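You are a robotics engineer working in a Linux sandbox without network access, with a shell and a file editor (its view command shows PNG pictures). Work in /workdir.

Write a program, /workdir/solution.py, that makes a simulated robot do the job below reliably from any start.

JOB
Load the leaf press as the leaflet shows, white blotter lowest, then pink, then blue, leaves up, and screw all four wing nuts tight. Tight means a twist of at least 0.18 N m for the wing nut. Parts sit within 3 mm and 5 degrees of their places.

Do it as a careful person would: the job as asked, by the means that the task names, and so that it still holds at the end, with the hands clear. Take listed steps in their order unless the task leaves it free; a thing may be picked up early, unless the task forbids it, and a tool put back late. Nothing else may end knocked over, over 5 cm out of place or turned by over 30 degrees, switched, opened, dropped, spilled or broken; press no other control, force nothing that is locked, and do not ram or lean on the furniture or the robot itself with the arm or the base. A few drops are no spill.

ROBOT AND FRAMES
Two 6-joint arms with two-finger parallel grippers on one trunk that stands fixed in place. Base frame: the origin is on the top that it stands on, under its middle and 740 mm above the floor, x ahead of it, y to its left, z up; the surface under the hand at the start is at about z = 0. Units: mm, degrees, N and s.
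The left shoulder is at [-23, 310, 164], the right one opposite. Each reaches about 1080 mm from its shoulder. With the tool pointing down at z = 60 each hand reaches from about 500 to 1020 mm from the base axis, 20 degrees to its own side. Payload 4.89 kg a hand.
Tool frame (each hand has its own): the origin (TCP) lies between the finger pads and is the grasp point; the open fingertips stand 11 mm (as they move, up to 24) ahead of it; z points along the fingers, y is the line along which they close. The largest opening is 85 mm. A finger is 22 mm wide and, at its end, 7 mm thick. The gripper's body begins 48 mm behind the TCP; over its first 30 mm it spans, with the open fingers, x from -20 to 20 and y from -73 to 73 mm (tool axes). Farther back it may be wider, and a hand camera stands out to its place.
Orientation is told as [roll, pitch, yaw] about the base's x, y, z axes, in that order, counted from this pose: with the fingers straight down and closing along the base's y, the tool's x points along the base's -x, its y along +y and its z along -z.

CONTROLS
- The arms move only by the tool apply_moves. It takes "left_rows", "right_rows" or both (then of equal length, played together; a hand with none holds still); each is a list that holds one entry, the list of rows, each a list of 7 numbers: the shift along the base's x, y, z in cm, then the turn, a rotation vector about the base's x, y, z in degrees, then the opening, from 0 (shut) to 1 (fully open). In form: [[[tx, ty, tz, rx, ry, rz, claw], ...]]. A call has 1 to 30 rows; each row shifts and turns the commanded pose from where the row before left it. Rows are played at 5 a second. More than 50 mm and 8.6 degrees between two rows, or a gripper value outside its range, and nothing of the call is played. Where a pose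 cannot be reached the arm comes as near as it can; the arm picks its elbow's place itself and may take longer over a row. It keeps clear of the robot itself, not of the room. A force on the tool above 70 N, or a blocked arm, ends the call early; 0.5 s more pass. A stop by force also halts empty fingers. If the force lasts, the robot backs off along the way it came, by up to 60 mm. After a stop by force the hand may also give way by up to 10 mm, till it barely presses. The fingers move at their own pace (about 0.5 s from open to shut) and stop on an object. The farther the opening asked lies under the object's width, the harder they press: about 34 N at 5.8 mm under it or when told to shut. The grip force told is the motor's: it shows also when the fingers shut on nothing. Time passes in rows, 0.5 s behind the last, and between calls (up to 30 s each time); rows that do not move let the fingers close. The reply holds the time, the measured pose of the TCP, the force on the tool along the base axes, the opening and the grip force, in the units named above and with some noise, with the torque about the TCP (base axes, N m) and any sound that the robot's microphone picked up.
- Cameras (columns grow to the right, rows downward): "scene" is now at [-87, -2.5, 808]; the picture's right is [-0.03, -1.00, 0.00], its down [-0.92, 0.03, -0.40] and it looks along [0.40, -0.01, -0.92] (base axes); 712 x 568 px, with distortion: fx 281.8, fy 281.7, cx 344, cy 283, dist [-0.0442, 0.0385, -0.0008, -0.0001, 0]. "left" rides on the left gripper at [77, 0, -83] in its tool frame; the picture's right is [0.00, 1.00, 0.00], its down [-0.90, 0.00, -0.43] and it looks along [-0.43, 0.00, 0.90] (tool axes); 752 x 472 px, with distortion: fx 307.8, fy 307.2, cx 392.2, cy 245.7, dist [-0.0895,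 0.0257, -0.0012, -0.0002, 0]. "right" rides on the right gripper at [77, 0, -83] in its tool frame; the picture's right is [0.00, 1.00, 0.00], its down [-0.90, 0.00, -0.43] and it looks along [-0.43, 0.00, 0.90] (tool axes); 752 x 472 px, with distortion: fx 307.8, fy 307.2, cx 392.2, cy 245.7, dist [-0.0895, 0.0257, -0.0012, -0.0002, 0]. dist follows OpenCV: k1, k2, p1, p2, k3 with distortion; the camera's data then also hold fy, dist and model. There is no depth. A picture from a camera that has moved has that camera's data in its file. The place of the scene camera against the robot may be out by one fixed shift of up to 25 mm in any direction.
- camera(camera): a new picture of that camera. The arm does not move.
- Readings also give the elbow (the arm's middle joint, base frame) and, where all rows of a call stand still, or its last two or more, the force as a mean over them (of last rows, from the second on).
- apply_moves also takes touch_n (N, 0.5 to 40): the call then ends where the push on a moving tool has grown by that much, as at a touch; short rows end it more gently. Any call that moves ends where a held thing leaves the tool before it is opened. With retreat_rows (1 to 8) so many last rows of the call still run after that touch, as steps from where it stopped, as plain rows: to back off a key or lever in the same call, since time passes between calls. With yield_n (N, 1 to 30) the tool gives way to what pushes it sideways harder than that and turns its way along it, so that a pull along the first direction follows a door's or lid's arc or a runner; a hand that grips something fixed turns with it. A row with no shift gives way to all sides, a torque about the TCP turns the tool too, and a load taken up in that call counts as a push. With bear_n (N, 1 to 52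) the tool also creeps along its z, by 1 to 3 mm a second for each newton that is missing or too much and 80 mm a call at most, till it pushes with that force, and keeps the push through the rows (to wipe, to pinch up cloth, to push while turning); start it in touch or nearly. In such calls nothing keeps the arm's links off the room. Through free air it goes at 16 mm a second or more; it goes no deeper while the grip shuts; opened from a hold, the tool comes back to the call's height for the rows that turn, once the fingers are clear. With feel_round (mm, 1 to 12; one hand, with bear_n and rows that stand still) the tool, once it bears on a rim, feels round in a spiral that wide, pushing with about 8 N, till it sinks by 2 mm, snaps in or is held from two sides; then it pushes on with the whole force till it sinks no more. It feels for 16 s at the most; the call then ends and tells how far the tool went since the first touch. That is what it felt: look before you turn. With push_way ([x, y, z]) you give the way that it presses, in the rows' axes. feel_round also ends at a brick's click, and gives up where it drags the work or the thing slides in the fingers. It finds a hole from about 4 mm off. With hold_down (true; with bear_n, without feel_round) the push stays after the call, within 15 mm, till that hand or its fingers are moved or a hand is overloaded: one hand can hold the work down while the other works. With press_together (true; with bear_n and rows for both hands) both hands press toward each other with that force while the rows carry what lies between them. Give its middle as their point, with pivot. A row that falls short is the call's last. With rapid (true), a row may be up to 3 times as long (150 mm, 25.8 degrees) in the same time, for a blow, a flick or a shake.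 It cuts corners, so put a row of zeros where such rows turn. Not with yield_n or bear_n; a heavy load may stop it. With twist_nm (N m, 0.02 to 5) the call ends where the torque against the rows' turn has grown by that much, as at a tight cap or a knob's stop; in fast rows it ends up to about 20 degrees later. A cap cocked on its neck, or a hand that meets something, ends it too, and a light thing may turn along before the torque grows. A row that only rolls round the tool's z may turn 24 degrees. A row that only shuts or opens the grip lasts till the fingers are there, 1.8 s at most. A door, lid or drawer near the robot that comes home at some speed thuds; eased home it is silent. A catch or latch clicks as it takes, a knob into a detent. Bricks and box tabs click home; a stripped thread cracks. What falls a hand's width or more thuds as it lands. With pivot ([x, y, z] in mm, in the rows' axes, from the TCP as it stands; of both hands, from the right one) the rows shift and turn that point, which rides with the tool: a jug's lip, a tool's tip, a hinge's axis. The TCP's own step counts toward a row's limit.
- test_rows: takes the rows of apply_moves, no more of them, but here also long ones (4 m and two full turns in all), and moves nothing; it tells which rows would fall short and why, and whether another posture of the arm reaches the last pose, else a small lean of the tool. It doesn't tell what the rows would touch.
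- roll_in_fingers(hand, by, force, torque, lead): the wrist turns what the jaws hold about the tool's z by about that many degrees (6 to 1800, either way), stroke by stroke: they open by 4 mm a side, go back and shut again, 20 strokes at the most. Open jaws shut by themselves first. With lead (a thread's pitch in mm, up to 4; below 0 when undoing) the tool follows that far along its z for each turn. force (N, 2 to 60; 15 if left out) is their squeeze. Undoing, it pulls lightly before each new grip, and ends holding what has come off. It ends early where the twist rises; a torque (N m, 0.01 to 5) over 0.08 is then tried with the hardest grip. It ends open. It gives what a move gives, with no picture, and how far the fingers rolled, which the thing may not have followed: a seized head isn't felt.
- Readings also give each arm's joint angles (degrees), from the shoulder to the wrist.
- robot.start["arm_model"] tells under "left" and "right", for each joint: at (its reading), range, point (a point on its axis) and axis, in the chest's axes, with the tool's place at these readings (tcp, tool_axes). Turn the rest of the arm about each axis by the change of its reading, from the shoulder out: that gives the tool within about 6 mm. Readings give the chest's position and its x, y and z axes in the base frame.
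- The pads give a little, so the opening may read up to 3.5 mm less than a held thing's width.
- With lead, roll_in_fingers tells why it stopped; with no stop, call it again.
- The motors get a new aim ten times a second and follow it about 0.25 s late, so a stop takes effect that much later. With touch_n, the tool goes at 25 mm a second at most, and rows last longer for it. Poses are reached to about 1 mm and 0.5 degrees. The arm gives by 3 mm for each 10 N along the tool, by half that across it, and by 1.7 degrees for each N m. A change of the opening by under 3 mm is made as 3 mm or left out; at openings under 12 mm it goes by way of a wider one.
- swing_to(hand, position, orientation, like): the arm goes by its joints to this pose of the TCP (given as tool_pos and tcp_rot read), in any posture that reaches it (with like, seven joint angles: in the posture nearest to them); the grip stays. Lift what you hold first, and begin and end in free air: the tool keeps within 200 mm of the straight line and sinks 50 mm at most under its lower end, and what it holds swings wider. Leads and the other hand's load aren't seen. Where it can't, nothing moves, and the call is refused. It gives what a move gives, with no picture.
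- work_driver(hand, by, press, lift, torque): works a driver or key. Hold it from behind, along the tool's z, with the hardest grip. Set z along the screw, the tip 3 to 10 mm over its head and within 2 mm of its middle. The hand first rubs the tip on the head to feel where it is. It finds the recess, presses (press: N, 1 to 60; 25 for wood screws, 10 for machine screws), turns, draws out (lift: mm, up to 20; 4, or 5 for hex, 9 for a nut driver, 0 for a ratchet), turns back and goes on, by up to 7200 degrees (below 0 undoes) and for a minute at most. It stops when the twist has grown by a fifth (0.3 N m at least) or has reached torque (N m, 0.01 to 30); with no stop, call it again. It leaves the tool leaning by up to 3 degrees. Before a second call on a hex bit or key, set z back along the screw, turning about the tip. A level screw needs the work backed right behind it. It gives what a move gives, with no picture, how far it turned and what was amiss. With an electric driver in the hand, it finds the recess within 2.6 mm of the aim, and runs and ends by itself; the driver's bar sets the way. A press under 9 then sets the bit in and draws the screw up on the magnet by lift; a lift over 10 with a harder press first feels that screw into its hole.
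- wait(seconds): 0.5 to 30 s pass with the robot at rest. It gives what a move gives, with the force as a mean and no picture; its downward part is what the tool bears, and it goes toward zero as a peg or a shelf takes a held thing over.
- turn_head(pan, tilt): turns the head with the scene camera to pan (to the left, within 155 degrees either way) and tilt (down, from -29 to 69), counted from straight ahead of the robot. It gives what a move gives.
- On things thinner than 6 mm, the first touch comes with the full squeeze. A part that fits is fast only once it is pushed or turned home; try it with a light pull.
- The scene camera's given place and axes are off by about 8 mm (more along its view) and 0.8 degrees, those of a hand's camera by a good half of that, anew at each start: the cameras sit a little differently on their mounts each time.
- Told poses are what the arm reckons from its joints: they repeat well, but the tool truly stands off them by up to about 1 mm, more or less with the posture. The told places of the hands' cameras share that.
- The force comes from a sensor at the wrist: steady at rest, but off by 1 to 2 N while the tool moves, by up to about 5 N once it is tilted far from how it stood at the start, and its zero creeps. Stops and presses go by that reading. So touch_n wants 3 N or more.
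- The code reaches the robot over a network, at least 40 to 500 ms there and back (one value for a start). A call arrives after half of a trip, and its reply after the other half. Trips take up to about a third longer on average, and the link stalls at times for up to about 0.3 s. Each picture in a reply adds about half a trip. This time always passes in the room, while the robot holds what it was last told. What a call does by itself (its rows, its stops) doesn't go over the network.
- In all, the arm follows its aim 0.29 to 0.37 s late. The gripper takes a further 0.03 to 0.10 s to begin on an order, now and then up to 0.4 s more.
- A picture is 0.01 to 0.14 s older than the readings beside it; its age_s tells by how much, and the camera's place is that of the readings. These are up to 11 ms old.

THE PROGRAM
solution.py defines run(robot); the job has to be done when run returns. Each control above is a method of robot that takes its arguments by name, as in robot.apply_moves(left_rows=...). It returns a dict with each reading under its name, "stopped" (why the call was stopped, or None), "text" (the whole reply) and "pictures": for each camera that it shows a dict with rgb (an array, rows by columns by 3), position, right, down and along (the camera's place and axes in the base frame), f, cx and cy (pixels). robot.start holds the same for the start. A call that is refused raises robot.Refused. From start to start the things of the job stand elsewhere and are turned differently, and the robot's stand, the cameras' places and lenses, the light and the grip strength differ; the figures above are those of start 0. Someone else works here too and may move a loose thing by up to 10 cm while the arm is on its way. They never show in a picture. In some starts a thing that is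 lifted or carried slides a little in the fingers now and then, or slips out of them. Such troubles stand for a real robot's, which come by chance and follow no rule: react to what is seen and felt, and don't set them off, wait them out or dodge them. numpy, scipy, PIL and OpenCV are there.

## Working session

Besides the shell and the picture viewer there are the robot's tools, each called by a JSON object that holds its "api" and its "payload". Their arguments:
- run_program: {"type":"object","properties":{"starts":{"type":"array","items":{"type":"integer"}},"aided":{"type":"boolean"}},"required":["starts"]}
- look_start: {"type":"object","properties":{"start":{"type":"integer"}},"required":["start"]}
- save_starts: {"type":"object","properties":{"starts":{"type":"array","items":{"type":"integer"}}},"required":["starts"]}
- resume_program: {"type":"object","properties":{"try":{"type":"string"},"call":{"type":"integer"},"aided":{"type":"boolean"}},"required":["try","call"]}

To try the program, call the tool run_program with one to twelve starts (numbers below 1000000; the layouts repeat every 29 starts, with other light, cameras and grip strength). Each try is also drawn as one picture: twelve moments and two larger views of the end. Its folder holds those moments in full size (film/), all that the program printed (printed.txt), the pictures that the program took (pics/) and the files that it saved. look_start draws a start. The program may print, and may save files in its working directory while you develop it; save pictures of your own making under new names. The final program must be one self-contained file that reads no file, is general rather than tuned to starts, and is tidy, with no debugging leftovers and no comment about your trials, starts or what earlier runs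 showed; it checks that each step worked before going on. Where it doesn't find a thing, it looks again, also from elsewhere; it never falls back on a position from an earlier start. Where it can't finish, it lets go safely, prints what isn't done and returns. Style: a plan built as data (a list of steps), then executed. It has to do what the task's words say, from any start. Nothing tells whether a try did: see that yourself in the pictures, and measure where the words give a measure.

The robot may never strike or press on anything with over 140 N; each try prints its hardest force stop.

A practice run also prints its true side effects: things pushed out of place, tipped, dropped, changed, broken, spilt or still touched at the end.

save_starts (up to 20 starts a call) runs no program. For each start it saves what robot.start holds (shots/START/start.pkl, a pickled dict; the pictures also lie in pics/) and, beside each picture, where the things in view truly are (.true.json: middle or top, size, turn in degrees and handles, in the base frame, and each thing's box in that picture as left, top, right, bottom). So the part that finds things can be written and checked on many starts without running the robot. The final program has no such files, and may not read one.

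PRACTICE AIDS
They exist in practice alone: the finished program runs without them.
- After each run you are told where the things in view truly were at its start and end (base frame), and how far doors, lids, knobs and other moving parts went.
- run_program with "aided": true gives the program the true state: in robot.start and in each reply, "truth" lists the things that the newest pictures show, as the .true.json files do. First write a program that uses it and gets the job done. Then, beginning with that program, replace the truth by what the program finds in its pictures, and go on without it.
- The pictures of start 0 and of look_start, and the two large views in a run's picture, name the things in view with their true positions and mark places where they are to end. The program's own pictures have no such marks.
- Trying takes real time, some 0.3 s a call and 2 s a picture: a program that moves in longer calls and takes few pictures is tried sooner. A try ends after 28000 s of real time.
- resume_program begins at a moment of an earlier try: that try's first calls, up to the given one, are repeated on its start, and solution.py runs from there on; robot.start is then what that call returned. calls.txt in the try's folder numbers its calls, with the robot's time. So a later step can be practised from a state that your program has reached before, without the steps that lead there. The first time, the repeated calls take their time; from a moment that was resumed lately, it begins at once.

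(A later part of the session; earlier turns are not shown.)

View /workdir/view/a.png

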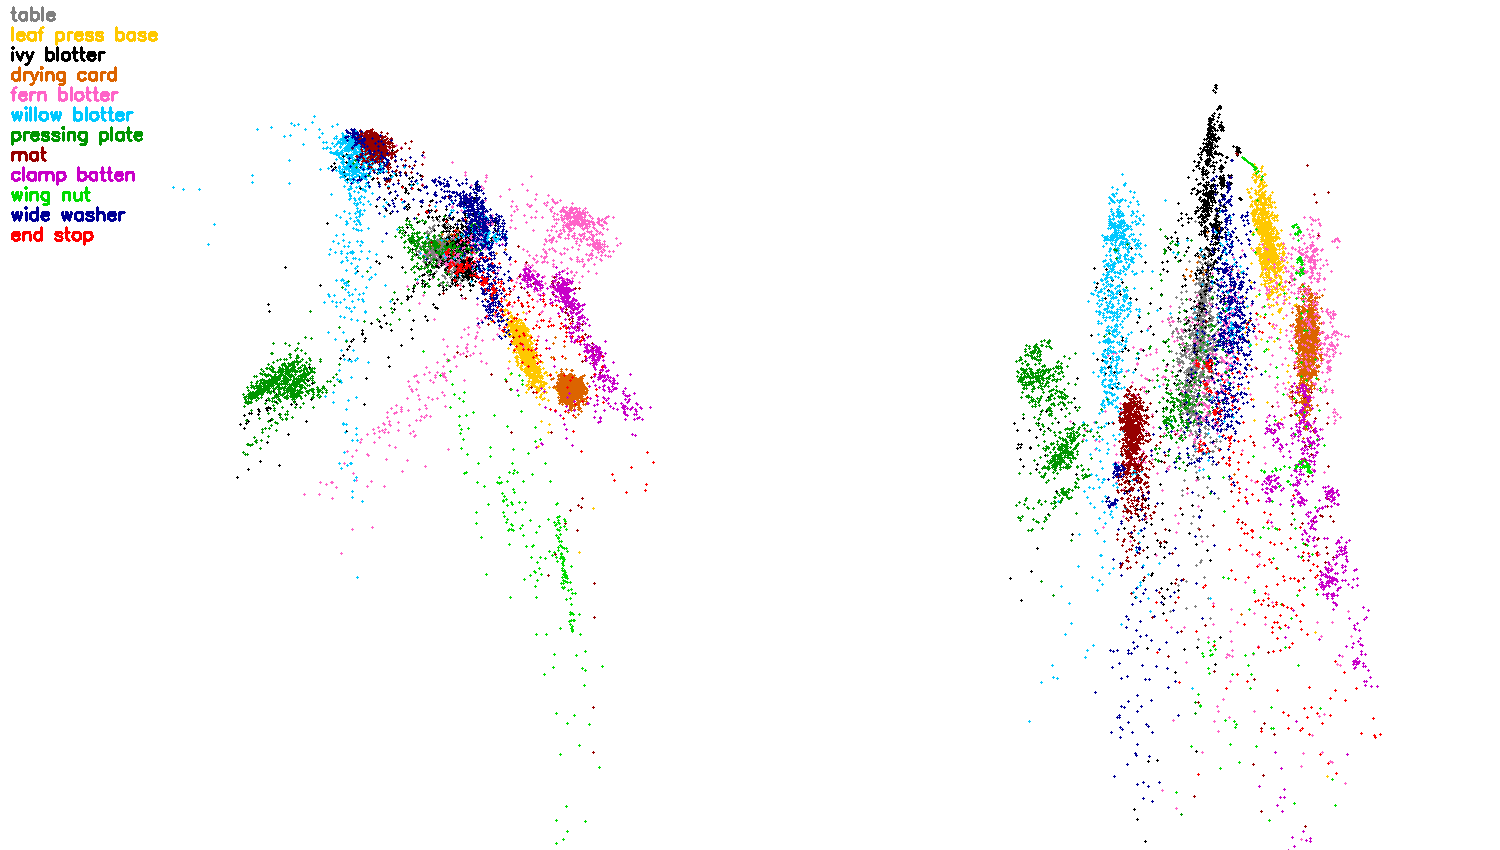

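```bash
cd /workdir && ls -la . src dev && cat dev/build.sh && cat src/00_head.py src/10_arm.py
```

```text
.:
total 84
drwxr-xr-x 10 agent agent  4096 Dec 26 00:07 .
drwxr-xr-x 22 root  root   4096 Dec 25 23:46 ..
drwxr-xr-x  2 agent agent  4096 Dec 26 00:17 __pycache__
drwxr-xr-x  2 agent agent  4096 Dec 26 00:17 dev
drwxr-xr-x  2 agent agent  4096 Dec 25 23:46 pics
drwxr-xr-x  8 agent agent  4096 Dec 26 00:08 runs
drwxr-xr-x 31 agent agent  4096 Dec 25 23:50 shots
-rw-r--r--  1 agent agent 40718 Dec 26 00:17 solution.py
drwxr-xr-x  2 agent agent  4096 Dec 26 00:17 src
drwxr-xr-x  3 agent agent  4096 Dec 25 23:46 start0
drwxr-xr-x  2 agent agent  4096 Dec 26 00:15 view

dev:
total 50680
drwxr-xr-x  2 agent agent     4096 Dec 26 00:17 .
drwxr-xr-x 10 agent agent     4096 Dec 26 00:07 ..
-rwxr-xr-x  1 agent agent      119 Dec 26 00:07 build.sh
-rw-r--r--  1 agent agent     3955 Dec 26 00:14 cal.py
-rw-r--r--  1 agent agent      975 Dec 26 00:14 cal_left.pkl
-rw-r--r--  1 agent agent      975 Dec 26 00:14 cal_right.pkl
-rw-r--r--  1 agent agent 51779991 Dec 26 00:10 d8.pkl
-rw-r--r--  1 agent agent     1072 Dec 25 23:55 e1.py
-rw-r--r--  1 agent agent     1316 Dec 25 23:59 e2.py
-rw-r--r--  1 agent agent     1341 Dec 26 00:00 e3.py
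-rw-r--r--  1 agent agent     1452 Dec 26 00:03 e4.py
-rw-r--r--  1 agent agent     1830 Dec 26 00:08 e5.py
-rw-r--r--  1 agent agent     2487 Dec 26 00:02 fitcol.py
-rw-r--r--  1 agent agent      819 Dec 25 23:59 kin0.py
-rw-r--r--  1 agent agent    40718 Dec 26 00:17 lib.py
-rw-r--r--  1 agent agent     1759 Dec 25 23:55 mini.py
-rw-r--r--  1 agent agent      714 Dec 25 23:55 ov.py
-rw-r--r--  1 agent agent     1086 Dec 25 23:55 ov2.py
-rw-r--r--  1 agent agent     2108 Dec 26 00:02 tri.py
-rw-r--r--  1 agent agent     1206 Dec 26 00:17 viz.py

src:
total 56
drwxr-xr-x  2 agent agent  4096 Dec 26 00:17 .
drwxr-xr-x 10 agent agent  4096 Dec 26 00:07 ..
-rw-r--r--  1 agent agent  3233 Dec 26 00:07 00_head.py
-rw-r--r--  1 agent agent 10219 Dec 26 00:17 10_arm.py
-rw-r--r--  1 agent agent  7590 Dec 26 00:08 20_motion.py
-rw-r--r--  1 agent agent  5355 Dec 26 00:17 30_parts.py
-rw-r--r--  1 agent agent 14321 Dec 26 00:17 40_vision.py
#!/bin/bash
cd /workdir; cat src/*.py "$@" > solution.py; cat src/*.py > dev/lib.py; python3 -m py_compile solution.py
"""Load the leaf press as the leaflet shows and screw its four wing nuts tight.

The job is the list PLAN at the end of this file.  Above it stand, in this order: geometry, the
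arms' kinematics and clearance, motion, vision, and the skills that the plan's steps use.
Lengths are in mm and angles in degrees; a pose is a 4 x 4 matrix in the robot's base frame.
"""
import itertools
from dataclasses import dataclass, field

import cv2
import numpy as np
from scipy import ndimage
from scipy.optimize import least_squares
from scipy.spatial.transform import Rotation


class Trouble(Exception):
    """Something did not work; the step may be tried again."""


# ---------------------------------------------------------------------------------- geometry

X, Y, Z = np.eye(3)
FINGERS_DOWN = np.diag([-1.0, 1.0, -1.0, 1.0])


def shift(x=0.0, y=0.0, z=0.0):
    pose = np.eye(4)
    pose[:3, 3] = x, y, z
    return pose


def turn(vector):
    """The pose that turns by a rotation vector."""
    pose = np.eye(4)
    pose[:3, :3] = Rotation.from_rotvec(vector, degrees=True).as_matrix()
    return pose


def nudge(step):
    """The pose of a shift (three numbers) and a rotation vector (three more)."""
    return shift(*step[:3]) @ turn(step[3:6])


def flat(x, y, z, yaw):
    return shift(x, y, z) @ turn(Z * yaw)


def pointing(yaw, lean=0.0):
    """Tool axes that lean about the closing line; a lean over 0 has the camera on the upper side."""
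    return turn(Z * yaw) @ turn(Y * lean) @ FINGERS_DOWN


def inverse(pose):
    return np.linalg.inv(pose)


def apply(pose, points):
    return np.asarray(points, float) @ pose[:3, :3].T + pose[:3, 3]


def between(start, end):
    """The shift and the rotation vector, in base axes, that lead from one pose to another."""
    spin = Rotation.from_matrix(end[:3, :3] @ start[:3, :3].T).as_rotvec(degrees=True)
    return end[:3, 3] - start[:3, 3], spin


def gap(start, end):
    """Distance and angle between two poses."""
    return tuple(np.linalg.norm(part) for part in between(start, end))


def yaw_of(pose):
    return np.degrees(np.arctan2(pose[1, 0], pose[0, 0]))


def tilt_of(pose):
    return np.degrees(np.arccos(np.clip(pose[2, 2], -1, 1)))


def wrap(angle, period=360.0):
    return (angle + period / 2) % period - period / 2


def unit(vectors):
    return vectors / np.maximum(np.linalg.norm(vectors, axis=-1, keepdims=True), 1e-9)


def segment_distance(points, starts, ends):
    """Distances from points (..., n, 3) to segments (..., m, 3), as (..., n, m)."""
    along = (ends - starts)[..., None, :, :]
    offset = points[..., :, None, :] - starts[..., None, :, :]
    share = (offset * along).sum(-1) / np.maximum((along * along).sum(-1), 1e-9)
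    return np.linalg.norm(offset - np.clip(share, 0, 1)[..., None] * along, axis=-1)


def box_distance(points, boxes):
    """Signed distance from points (..., 3) to the nearest of the boxes (middle pose, size)."""
    nearest = np.full(points.shape[:-1], 1e3)
    for middle, size in boxes:
        out = np.abs((points - middle[:3, 3]) @ middle[:3, :3]) - np.asarray(size) / 2
        nearest = np.minimum(nearest, np.linalg.norm(np.maximum(out, 0), axis=-1) + np.minimum(out.max(-1), 0))
    return nearest


# ------------------------------------------------------------------- kinematics and clearance

FULL_OPENING = 85.0
FINGER_WIDTH, FINGER_THICKNESS = 22.0, 7.5
CAMERA_BODY = (83.0, 0.0, -98.0)
GUARD = 25.0            # what the robot keeps free between its own links
TRAVEL_FLOOR = 78.0     # nothing on the table stands this high
MAST = [((0, 0, 0), (0, 0, 25), 45 + 12), ((60, 8, 94), (-70, 8, 94), 16), ((60, -8, 94), (-70, -8, 94), 16),
        ((0, 0, 30), (0, 0, 90), 32), ((0, 0, 100), (-100, 0, 810), 18)]
LEAFLET_FOOT, LEAFLET_SLOPE, LEAFLET_TOP = 540.0, 0.45, 280.0


def tip_reach(opening):
    """How far the fingertips stand ahead of the TCP; they swing on links of 57.5 mm."""
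    return np.sqrt(57.5 ** 2 - (opening / 2 - 5.5) ** 2) - 33.0


def hand_balls(opening):
    """Balls (tool-frame middle, radius) that cover the gripper and its camera."""
    tip, side = tip_reach(opening), opening / 2
    balls = [((0, 0, z), 39) for z in (-200, -170, -140, -112)]
    balls += [((0, y, -68), 21) for y in (-52, -26, 0, 26, 52)]
    balls += [(CAMERA_BODY, 21), ((55, 0, -108), 12), ((-44, 0, -96), 19), ((-44, 0, -116), 19)]
    for sign, x in itertools.product((-1, 1), (-1, 1)):
        balls += [((7.2 * x, sign * (side + 3.8), tip - back), 3.8) for back in (3.8, 10, 17)]
        balls += [((5 * x, sign * (side + 7), tip - back), 7) for back in (19, 30, 41)]
        balls += [((7 * x, sign * (side + 18), tip - 54), 13)]
    return np.array([middle for middle, _ in balls], float), np.array([radius for _, radius in balls], float)


class Arm:
    """One arm: its latest readings, its kinematics and the shape of its links.

    Joint vectors hold the six joints that move: pan, shoulder, elbow and three at the wrist.
    """
    MOVING = [0, 1, 3, 4, 5, 6]

    def __init__(self, name, start):
        model = start["arm_model"][name]
        point, axis = np.array(model["point"], float), np.array(model["axis"], float)
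        self.name = name
        self.side = np.sign(axis[0, 2])
        self.root = point[0] + start["chest position"]
        self.limits = np.array(model["range"], float)[self.MOVING]
        across = self.side * axis[1]
        self.shoulder_out = (point[1] - point[0]) @ across
        self.wrist_out = (point[5] - point[0]) @ across
        self.upper, self.fore = (np.linalg.norm(np.cross(point[j] - point[i], across)) for i, j in ((1, 3), (3, 4)))
        self.knuckle = abs((point[6] - point[5]) @ axis[5])
        self.hand = abs((model["tcp"] - point[5]) @ axis[6])
        self.eye = np.eye(4)        # the camera's true pose in its told one
        self.grey = None            # the table's tint in this camera
        self.calibrated = False
        self.read(start)
        self.asked = self.opening
        self.held = None

    def read(self, reply):
        def told(key):
            return np.array(reply[f"{self.name}_{key}"], float)
        self.pose = shift(*told("tool_pos")) @ FINGERS_DOWN
        self.pose[:3, :3] = Rotation.from_euler("xyz", told("tcp_rot"), degrees=True).as_matrix() @ self.pose[:3, :3]
        self.joints = told("joint angles")[self.MOVING]
        self.force, self.torque = told("wrist_force"), told("wrist_torque")
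        self.opening, self.squeeze = float(told("grip_width")), float(told("grip_force"))

    def chain(self, joints):
        """Tool poses and link capsules (start, end, radius) for joint vectors (n, 6)."""
        pan, lift, elbow, pitch, swing, roll = np.radians(np.atleast_2d(joints)).T[..., None]
        ahead = np.cos(self.side * pan) * X + np.sin(self.side * pan) * Y
        out = self.side * np.cross(Z, ahead)

        def ray(angle):
            return np.sin(angle) * ahead + np.cos(angle) * Z
        root = self.root + 0 * ahead
        bend = root + self.upper * ray(lift)
        wrist = bend + self.fore * ray(lift + elbow)
        knuckle = ray(lift + elbow - pitch + np.pi / 2)
        neck = wrist + self.wrist_out * out + self.knuckle * knuckle
        z = np.cos(swing) * out + np.sin(swing) * ray(lift + elbow - pitch + np.pi)
        x = -np.cos(roll) * knuckle - np.sin(self.side * roll) * np.cross(z, knuckle)
        poses = np.tile(np.eye(4), (len(z), 1, 1))
        poses[:, :3] = np.stack([x, np.cross(z, x), z, neck + self.hand * z], -1)
        shoulder = root + self.shoulder_out * out
        links = [(root * (1, 1, 0), root * (1, 1, 0) + 30 * Z, 75), (root - 100 * Z, root + 20 * Z, 60),
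                 (root + 38 * out, root + 158 * out, 60), (shoulder, shoulder + 400 * ray(lift), 50),
                 (bend + 27 * out, bend + 147 * out, 55), (bend + 7 * out, wrist + 7 * out, 38),
                 (wrist - 13 * out, wrist + 127 * out, 48), (neck - 110 * knuckle, neck + 10 * knuckle, 46),
                 (neck - 20 * z, neck + 130 * z, 40)]
        return poses, links

    def solve(self, pose):
        """The joints that give a tool pose, in the elbow-up posture, or None."""
        x, z = pose[:3, 0], pose[:3, 2]
        neck = pose[:3, 3] - self.hand * z - self.root
        radius = np.hypot(neck[0], neck[1])
        if radius < self.wrist_out + 10:
            return None
        bearing = np.arctan2(neck[1], neck[0]) - self.side * np.arcsin(self.wrist_out / radius)
        ahead = np.array([np.cos(bearing), np.sin(bearing), 0])
        swing = np.arccos(np.clip(self.side * (z[1] * ahead[0] - z[0] * ahead[1]), -1, 1))
        slope = np.arctan2(-z[2], z @ ahead)
        knuckle = np.sin(slope) * ahead + np.cos(slope) * Z
        wrist = neck - self.knuckle * knuckle
        joints = self.fold(self.side * bearing, wrist @ ahead, wrist[2], slope, swing,
                           self.side * np.arctan2(np.cross(x, knuckle) @ z, -x @ knuckle))
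        joints[0] = wrap(joints[0])
        inside = np.all((joints > self.limits[:, 0] + 2) & (joints < self.limits[:, 1] - 2))
        return joints if inside and joints[2] > 10 and 12 < joints[4] < 168 else None

    def fold(self, pan, reach, height, slope, swing, roll):
        """Joints from the wrist's place in the arm's plane and the hand's angles (in radians)."""
        cosine = np.clip((reach ** 2 + height ** 2 - self.upper ** 2 - self.fore ** 2)
                         / (2 * self.upper * self.fore), -1, 1)
        elbow = np.arccos(cosine)
        lift = np.arctan2(reach, height) - np.arctan2(self.fore * np.sin(elbow), self.upper + self.fore * cosine)
        return np.degrees(np.stack([pan, lift, elbow, lift + elbow + np.pi / 2 - slope, swing, roll], -1))

    def to_course(self, joints):
        """Coordinates in which a straight line is a level arc round the arm's foot."""
        pan, lift, elbow, pitch, swing, roll = np.radians(joints)
        slope = lift + elbow - pitch + np.pi / 2
        reach = self.upper * np.sin(lift) + self.fore * np.sin(lift + elbow)
        return np.array([pan, reach, self.chain(joints)[0][0, 2, 3], slope, swing, roll])

    def from_course(self, course):
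        pan, reach, height, slope, swing, roll = np.transpose(course)
        height = height - self.root[2] + self.hand * np.sin(swing) * np.sin(slope) - self.knuckle * np.cos(slope)
        return self.fold(pan, reach, height, slope, swing, roll)

    def balls(self, joints, opening):
        """Balls that cover all that moves: middles (n, m, 3), radii, and the link of each."""
        poses, links = self.chain(joints)
        middles, radii, owners = [], [], []
        for index, count in ((2, 3), (3, 8), (4, 3), (5, 9), (6, 4), (7, 4), (8, 2)):
            start, end, radius = links[index]
            for share in np.linspace(0, 1 if index < 8 else 0.3, count):
                middles.append(start + share * (end - start))
                radii.append(radius)
                owners.append(index)
        points, sizes = hand_balls(opening)
        hand = np.einsum("nij,mj->nmi", poses[:, :3, :3], points) + poses[:, None, :3, 3]
        return (np.concatenate([np.stack(middles, 1), hand], 1), np.concatenate([radii, sizes]),
                np.array(owners + [9] * len(sizes)), poses, links)

    def capsules(self, joints):
        """The whole arm at one joint vector as an obstacle: starts, ends, radii."""
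        poses, links = self.chain(joints)
        parts = [(start[0], end[0], radius) for start, end, radius in links]
        parts += [(*apply(poses[0], ends), radius) for ends, radius in (
            ([(0, -55, -68), (0, 55, -68)], 22), ([(0, -50, -60), (0, -47, 5)], 14),
            ([(0, 50, -60), (0, 47, 5)], 14), ([(-45, 0, -105), CAMERA_BODY], 21))]
        return [np.array(column, float) for column in zip(*parts)]

    def clearance(self, joints, opening, other, boxes=(), load=None):
        """Free room, at each joint vector, towards the robot itself and towards the room.

        other: the other arm's capsules.  load: tool-frame points of what the hand holds.
        """
        middles, radii, owners, poses, links = self.balls(joints, opening)
        if load is not None:
            carried = np.einsum("nij,mj->nmi", poses[:, :3, :3], load) + poses[:, None, :3, 3]
            middles = np.concatenate([middles, carried], 1)
            radii = np.concatenate([radii, np.zeros(len(load))])
            owners = np.concatenate([owners, np.full(len(load), 9)])
        coarse = (radii > 3.9) | (radii == 0)
        outer = coarse & (owners >= 6)

        def room_to(chosen, starts, ends, sizes):
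            return (segment_distance(middles[:, chosen], starts, ends) - sizes - radii[chosen, None]).min((1, 2))
        starts, ends = (np.stack([link[i] for link in links[:4]], 1) for i in (0, 1))
        own = np.minimum.reduce([
            room_to(outer, starts, ends, np.array([link[2] for link in links[:4]])) - GUARD,
            room_to(coarse, *other) - GUARD,
            room_to(coarse, *(np.array(column, float) for column in zip(*MAST))) - 5])
        behind = (LEAFLET_FOOT + LEAFLET_SLOPE * middles[..., 2] - middles[..., 0]) / np.hypot(1, LEAFLET_SLOPE)
        own = np.minimum(own, (np.maximum(behind, middles[..., 2] - LEAFLET_TOP) - radii).min(1))
        low = owners >= 5
        free = np.minimum(middles[:, low, 2], box_distance(middles[:, low], boxes)) - radii[low]
        return own, free, radii[low]
```

```bash
cd /workdir && cat src/20_motion.py src/30_parts.py
```

```text
# ------------------------------------------------------------------------------------ motion

ROW_SHIFT, ROW_TURN, ROW_ROLL, CALL_ROWS = 42.0, 8.0, 22.0, 30
PARK_PANS = (100, 135, 165, 70)


class Slipped(Trouble):
    """What the hand held has left it."""


def straight(start, end, step=ROW_SHIFT, angle=ROW_TURN):
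    """Poses from one pose (left out) to another."""
    move, spin = between(start, end)
    count = int(max(1, np.ceil(np.linalg.norm(move) / step), np.ceil(np.linalg.norm(spin) / angle)))
    poses = []
    for share in np.arange(1, count + 1) / count:
        pose = turn(spin * share) @ start
        pose[:3, 3] = start[:3, 3] + move * share
        poses.append(pose)
    return poses


def thinned(start, poses, step=ROW_SHIFT, angle=ROW_TURN):
    """The fewest of these closely spaced poses that keep each row within its limits."""
    kept = [start]
    for pose, following in zip(poses, poses[1:]):
        distance, degrees = gap(kept[-1], following)
        if distance > step or degrees > angle:
            kept.append(pose)
    return kept[1:] + list(poses[-1:])


def rows_of(start, poses, opening):
    claw = float(np.clip(opening / FULL_OPENING, 0, 1))
    steps = [between(a, b) for a, b in zip([start] + poses, poses)]
    return [[*map(float, move / 10), *map(float, spin), claw] for move, spin in steps]


class Rig:
    """The robot: moves its arms along clear ways and takes its pictures."""

    def __init__(self, robot):
        self.robot = robot
        self.arms = [Arm(name, robot.start) for name in ("left", "right")]
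        self.reply = robot.start

    def other(self, arm):
        return self.arms[arm is self.arms[0]]

    def note(self, reply):
        self.reply = reply
        for arm in self.arms:
            arm.read(reply)
        return reply["stopped"]

    def play(self, arm, poses, opening=None, rest=0, **options):
        """Play poses as rows, then rest for some; tells why the robot stopped early, or None."""
        arm.asked = arm.asked if opening is None else opening
        poses = list(poses) or [arm.pose]
        rows = rows_of(arm.pose, poses + poses[-1:] * rest, arm.asked)
        for first in range(0, len(rows), CALL_ROWS):
            stopped = self.note(self.robot.apply_moves(
                **{arm.name + "_rows": [rows[first:first + CALL_ROWS]]}, **options))
            if stopped:
                return stopped
        return None

    def follow(self, arm, poses, opening=None, rest=1, **options):
        """Play poses that should meet nothing."""
        stopped = self.play(arm, poses, opening, rest, **options)
        distance, degrees = gap(arm.pose, poses[-1]) if poses else (0, 0)
        if stopped or distance > 3 or degrees > 2:
            raise Trouble(f"the {arm.name} hand did not get there: {stopped or 'it fell short'}")

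    def allows(self, arm, poses):
        """Whether the robot itself finds that the arm can go along these poses."""
        for step, angle in ((80, 20), (120, 30), (200, 45), (400, 90)):
            few = thinned(arm.pose, poses, step, angle)
            if len(few) <= CALL_ROWS:
                break
        try:
            answer = self.robot.test_rows(**{arm.name + "_rows": [rows_of(arm.pose, few, arm.asked)]})
        except self.robot.Refused:
            return True
        return "fall short" not in answer["text"]

    # -- finding ways

    def lifted(self, arm, pose, opening, load=None):
        """The pose straight above from which the hand can travel over everything on the table."""
        points, radii = hand_balls(opening)
        lowest = (apply(pose, points)[:, 2] - radii).min()
        if load is not None:
            lowest = min(lowest, apply(pose, load)[:, 2].min())
        return shift(z=max(0.0, TRAVEL_FLOOR + 4 - lowest)) @ pose

    def route(self, arm, start, end, opening, load=None, other=None):
        """Closely spaced poses from one joint vector to another, clear of robot and room, or None."""
        other = other or self.other(arm).capsules(self.other(arm).joints)

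        def room(joints):
            own, free, _ = arm.clearance(joints, opening, other, load=load)
            return own, free.min(1) - TRAVEL_FLOOR
        own, free = room(np.array([start, end]))
        needed = np.minimum(own - 1, 12), np.minimum(free - 1, 0)
        first, last = arm.to_course(start), arm.to_course(end)
        scale = np.array([700, 1, 1, 320, 320, 300])

        def attempt(corners):
            line = np.concatenate([np.linspace(a, b, int(np.linalg.norm((b - a) * scale) / 8) + 2)[1:]
                                   for a, b in zip(corners, corners[1:])])
            joints = arm.from_course(line)
            if np.any(joints < arm.limits[:, 0] + 1) or np.any(joints > arm.limits[:, 1] - 1) or joints[:, 2].min() < 8:
                return None
            spaced = np.arange(0, len(joints), 2)
            for have, (at_start, at_end) in zip(room(joints[spaced]), needed):
                if np.any(have < min(at_start, at_end)):
                    return None
            return list(arm.chain(joints)[0])

        def detours():
            yield []
            for reach, rise in sorted(itertools.product((0, 60, 130, 220), (0, 60, 140, 260)), key=sum)[1:]:
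                least = min(first[1], last[1]) + reach
                yield [np.array([c[0], max(c[1], least), c[2] + rise, *c[3:]]) for c in (first, last)]
            chance = np.random.default_rng(0)
            for attempt_number in range(150):
                shares = np.sort(chance.uniform(0, 1, 1 + attempt_number % 2))
                yield [first + share * (last - first) + chance.normal(0, 1, 6) * (0.25, 110, 0, 0.3, 0.3, 0.6)
                       + (0, 30, chance.uniform(0, 280), 0, 0, 0) for share in shares]
        for vias in detours():
            poses = attempt([first, *vias, last])
            if poses:
                return poses
        return None

    def way(self, arm, start, end, opening, load=None, other=None):
        """Up, over and down again: the three legs from one pose to another, or None."""
        above = [self.lifted(arm, pose, opening, load) for pose in (start, end)]
        joints = [arm.solve(pose) for pose in above]
        if start is arm.pose and gap(start, above[0])[0] < 1:
            joints[0] = arm.joints
        over = None if any(q is None for q in joints) else self.route(arm, *joints, opening, load, other)
        return over and [straight(start, above[0], 10), over, straight(above[1], end, 10)]

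    def travel(self, arm, pose, opening=None, rest=1):
        """Take the hand to a pose by way of the travelling height."""
        opening = arm.asked if opening is None else opening
        load = None if arm.held is None else arm.held.outline()
        legs = self.way(arm, arm.pose, pose, max(opening, arm.opening), load)
        if not legs:
            raise Trouble(f"no clear way for the {arm.name} hand")
        poses = [arm.pose]
        for leg in legs:
            if any(gap(poses[-1], step)[0] > 0.5 or gap(poses[-1], step)[1] > 0.3 for step in leg):
                poses += thinned(poses[-1], leg) + leg[-1:]
        self.follow(arm, poses[1:-1], opening, rest)

    def parked(self, arm, pan):
        return arm.from_course([np.radians(-pan), 300.0, 300.0, np.pi / 2, np.pi / 2, 0.0])

    def park(self, arm, pan=PARK_PANS[0]):
        joints = self.parked(arm, pan)
        if np.abs(joints - arm.joints)[:5].max() > 2:
            joints[5] = np.clip(arm.joints[5], -90, 90)
            self.travel(arm, arm.chain(joints)[0][0], rest=0)


# --------------------------------------------------------------------------------- the parts
# A part's frame lies in the middle of its underside, z up; it is gripped along its y.

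BASE_TOP, STUD_TOP = 14.0, 68.0
STUDS = [(50.0, 33.0), (-50.0, -33.0), (50.0, -33.0), (-50.0, 33.0)]
STOP_HOLES = [(86.0, 0.0), (-86.0, 0.0)]
BOARD_TOP, RISER_TOP = 6.0, 14.0


@dataclass(frozen=True)
class Colour:
    """A stretch of hues (log red/green, log blue/green) and of log brightness, against the table's."""
    first: tuple
    last: tuple
    spread: float
    light: tuple

    def likeness(self, tint):
        first, along = np.array(self.first), np.subtract(self.last, self.first)
        offset = tint[..., :2] - first
        offset -= np.clip(offset @ along / (along @ along), 0, 1)[..., None] * along
        off_light = tint[..., 2] - np.clip(tint[..., 2], *self.light)
        return 1 / (1 + ((offset ** 2).sum(-1) / self.spread ** 2 + (off_light / 0.2) ** 2) ** 2)


PINE = Colour((0.12, -0.14), (0.21, -0.33), 0.055, (-0.45, 1.2))
KRAFT = Colour((0.24, -0.26), (0.30, -0.38), 0.06, (-0.6, 0.7))
WALNUT = Colour((0.17, -0.05), (0.42, -0.40), 0.08, (-2.0, -0.1))
BRASS = Colour((0.15, -0.52), (0.32, -1.5), 0.2, (-1.8, 1.2))
WHITE = Colour((0.0, 0.0), (0.05, -0.03), 0.07, (0.1, 1.3))
PINK = Colour((0.24, 0.08), (0.36, 0.02), 0.09, (-0.4, 1.0))
BLUE = Colour((-0.18, 0.16), (-0.26, 0.24), 0.08, (0.0, 1.0))
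GREEN = Colour((-0.28, -0.22), (-0.48, -0.38), 0.10, (-1.2, 0.4))
STEEL = Colour((-0.04, -0.02), (0.10, 0.10), 0.10, (-0.5, 1.3))
FELT = Colour((-0.14, 0.13), (-0.20, 0.26), 0.08, (-1.5, -0.1))


def circle(radius, z, count=24, middle=(0, 0)):
    angles = np.arange(count) * 2 * np.pi / count
    return np.stack([middle[0] + radius * np.cos(angles), middle[1] + radius * np.sin(angles),
                     np.full(count, float(z))], 1)


def corners(size):
    return np.array(list(itertools.product((-0.5, 0.5), (-0.5, 0.5), (0, 1)))) * size


def rim(length, width, z, spacing):
    """Edge samples (point, outward direction, whether the part's colour lies inside) of a rectangle."""
    samples = []
    for out, side, across, along in ((X, Y, length, width), (Y, X, width, length)):
        count = int(np.clip(along / spacing, 10, 36))
        for sign, place in itertools.product((-1, 1), np.linspace(2 - along / 2, along / 2 - 2, count)):
            samples.append([*(sign * across / 2 * out + place * side + z * Z), *(sign * out), 1])
    return samples


def ring(radius, z, middle=(0, 0), hole=False, count=14, coloured=1):
    """Edge samples of a disc or of a hole."""
    return [[*point, *((-1 if hole else 1) * out), coloured]
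            for point, out in zip(circle(radius, z, count, middle), circle(1, 0, count))]


@dataclass(eq=False)
class Kind:
    """A sort of part: its size, its looks and the ways in which it can lie."""
    name: str
    size: tuple
    colour: Colour
    edges: list = field(default_factory=list)       # samples on its top; without them its outline is used
    pieces: list = None                             # convex pieces, as corner points
    rests: list = None                              # attitude on a level support, and period of its yaw
    support: float = RISER_TOP                      # the height on which it is laid out

    def __post_init__(self):
        self.edges = np.array(self.edges, float).reshape(-1, 7)
        self.pieces = self.pieces or [corners(self.size)]
        self.rests = self.rests or [(np.eye(4), 180)]
        self.middle = shift(z=self.size[2] / 2)

    def points(self):
        return np.concatenate(self.pieces)


def sheet(name, thickness, colour):
    return Kind(name, (161.0, 58.0, thickness), colour, rim(161.0, 58.0, thickness, 4))


def wing(sign):
    outline = [(5.0, 2.5), (11.0, 4.3), (16.0, 10.4), (16.0, 16.0), (12.9, 18.2), (8.7, 16.2), (5.0, 9.5)]
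    return np.array([(x, sign * y, z) for y, z in outline for x in (-1.2, 1.2)])


BASE = Kind("press base", (204.0, 104.0, BASE_TOP), PINE, support=0.0, edges=(
    rim(204.0, 103.4, BASE_TOP, 5)
    + [s for hole in STOP_HOLES for s in ring(4.47, BASE_TOP, hole, hole=True)]
    + [s for stud in STUDS for s in ring(1.95, STUD_TOP + 0.3, stud, count=10, coloured=0)]))
WHITE_BLOTTER = sheet("white blotter", 3.0, WHITE)
PINK_BLOTTER = sheet("pink blotter", 3.0, PINK)
BLUE_BLOTTER = sheet("blue blotter", 3.0, BLUE)
CARD = sheet("drying card", 4.0, KRAFT)
PLATE = sheet("pressing plate", 9.0, GREEN)
BATTEN = Kind("clamp batten", (92.0, 22.0, 12.0), WALNUT, support=BOARD_TOP / 2, edges=(
    rim(91.6, 21.6, 12.0, 3) + [s for x in (-33, 33) for s in ring(3.9, 12.0, (x, 0), hole=True)]))
WASHER = Kind("washer", (18.0, 18.0, 2.0), STEEL, ring(9.05, 2.0, count=40) + ring(3.25, 2.0, hole=True, count=18),
              pieces=[np.concatenate([circle(9, 0), circle(9, 2)])], rests=[(np.eye(4), 0)])
STOP = Kind("end stop", (8.0, 8.0, 44.0), WALNUT, support=7.0,
            pieces=[np.concatenate([circle(3, 0), circle(4, 1), circle(4, 43), circle(3, 44)])],
            rests=[(np.eye(4), 0), (shift(-22, 0, 4) @ turn(90 * Y), 180)])
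NUT = Kind("wing nut", (13.0, 32.0, 18.2), BRASS, support=BOARD_TOP / 2,
           pieces=[np.concatenate([circle(6.5, 0), circle(5.1, 9.4)]), wing(1), wing(-1)],
           rests=[(shift(-9.1, 0, 6.5) @ turn(90 * Y), 360), (np.eye(4), 180)])
```

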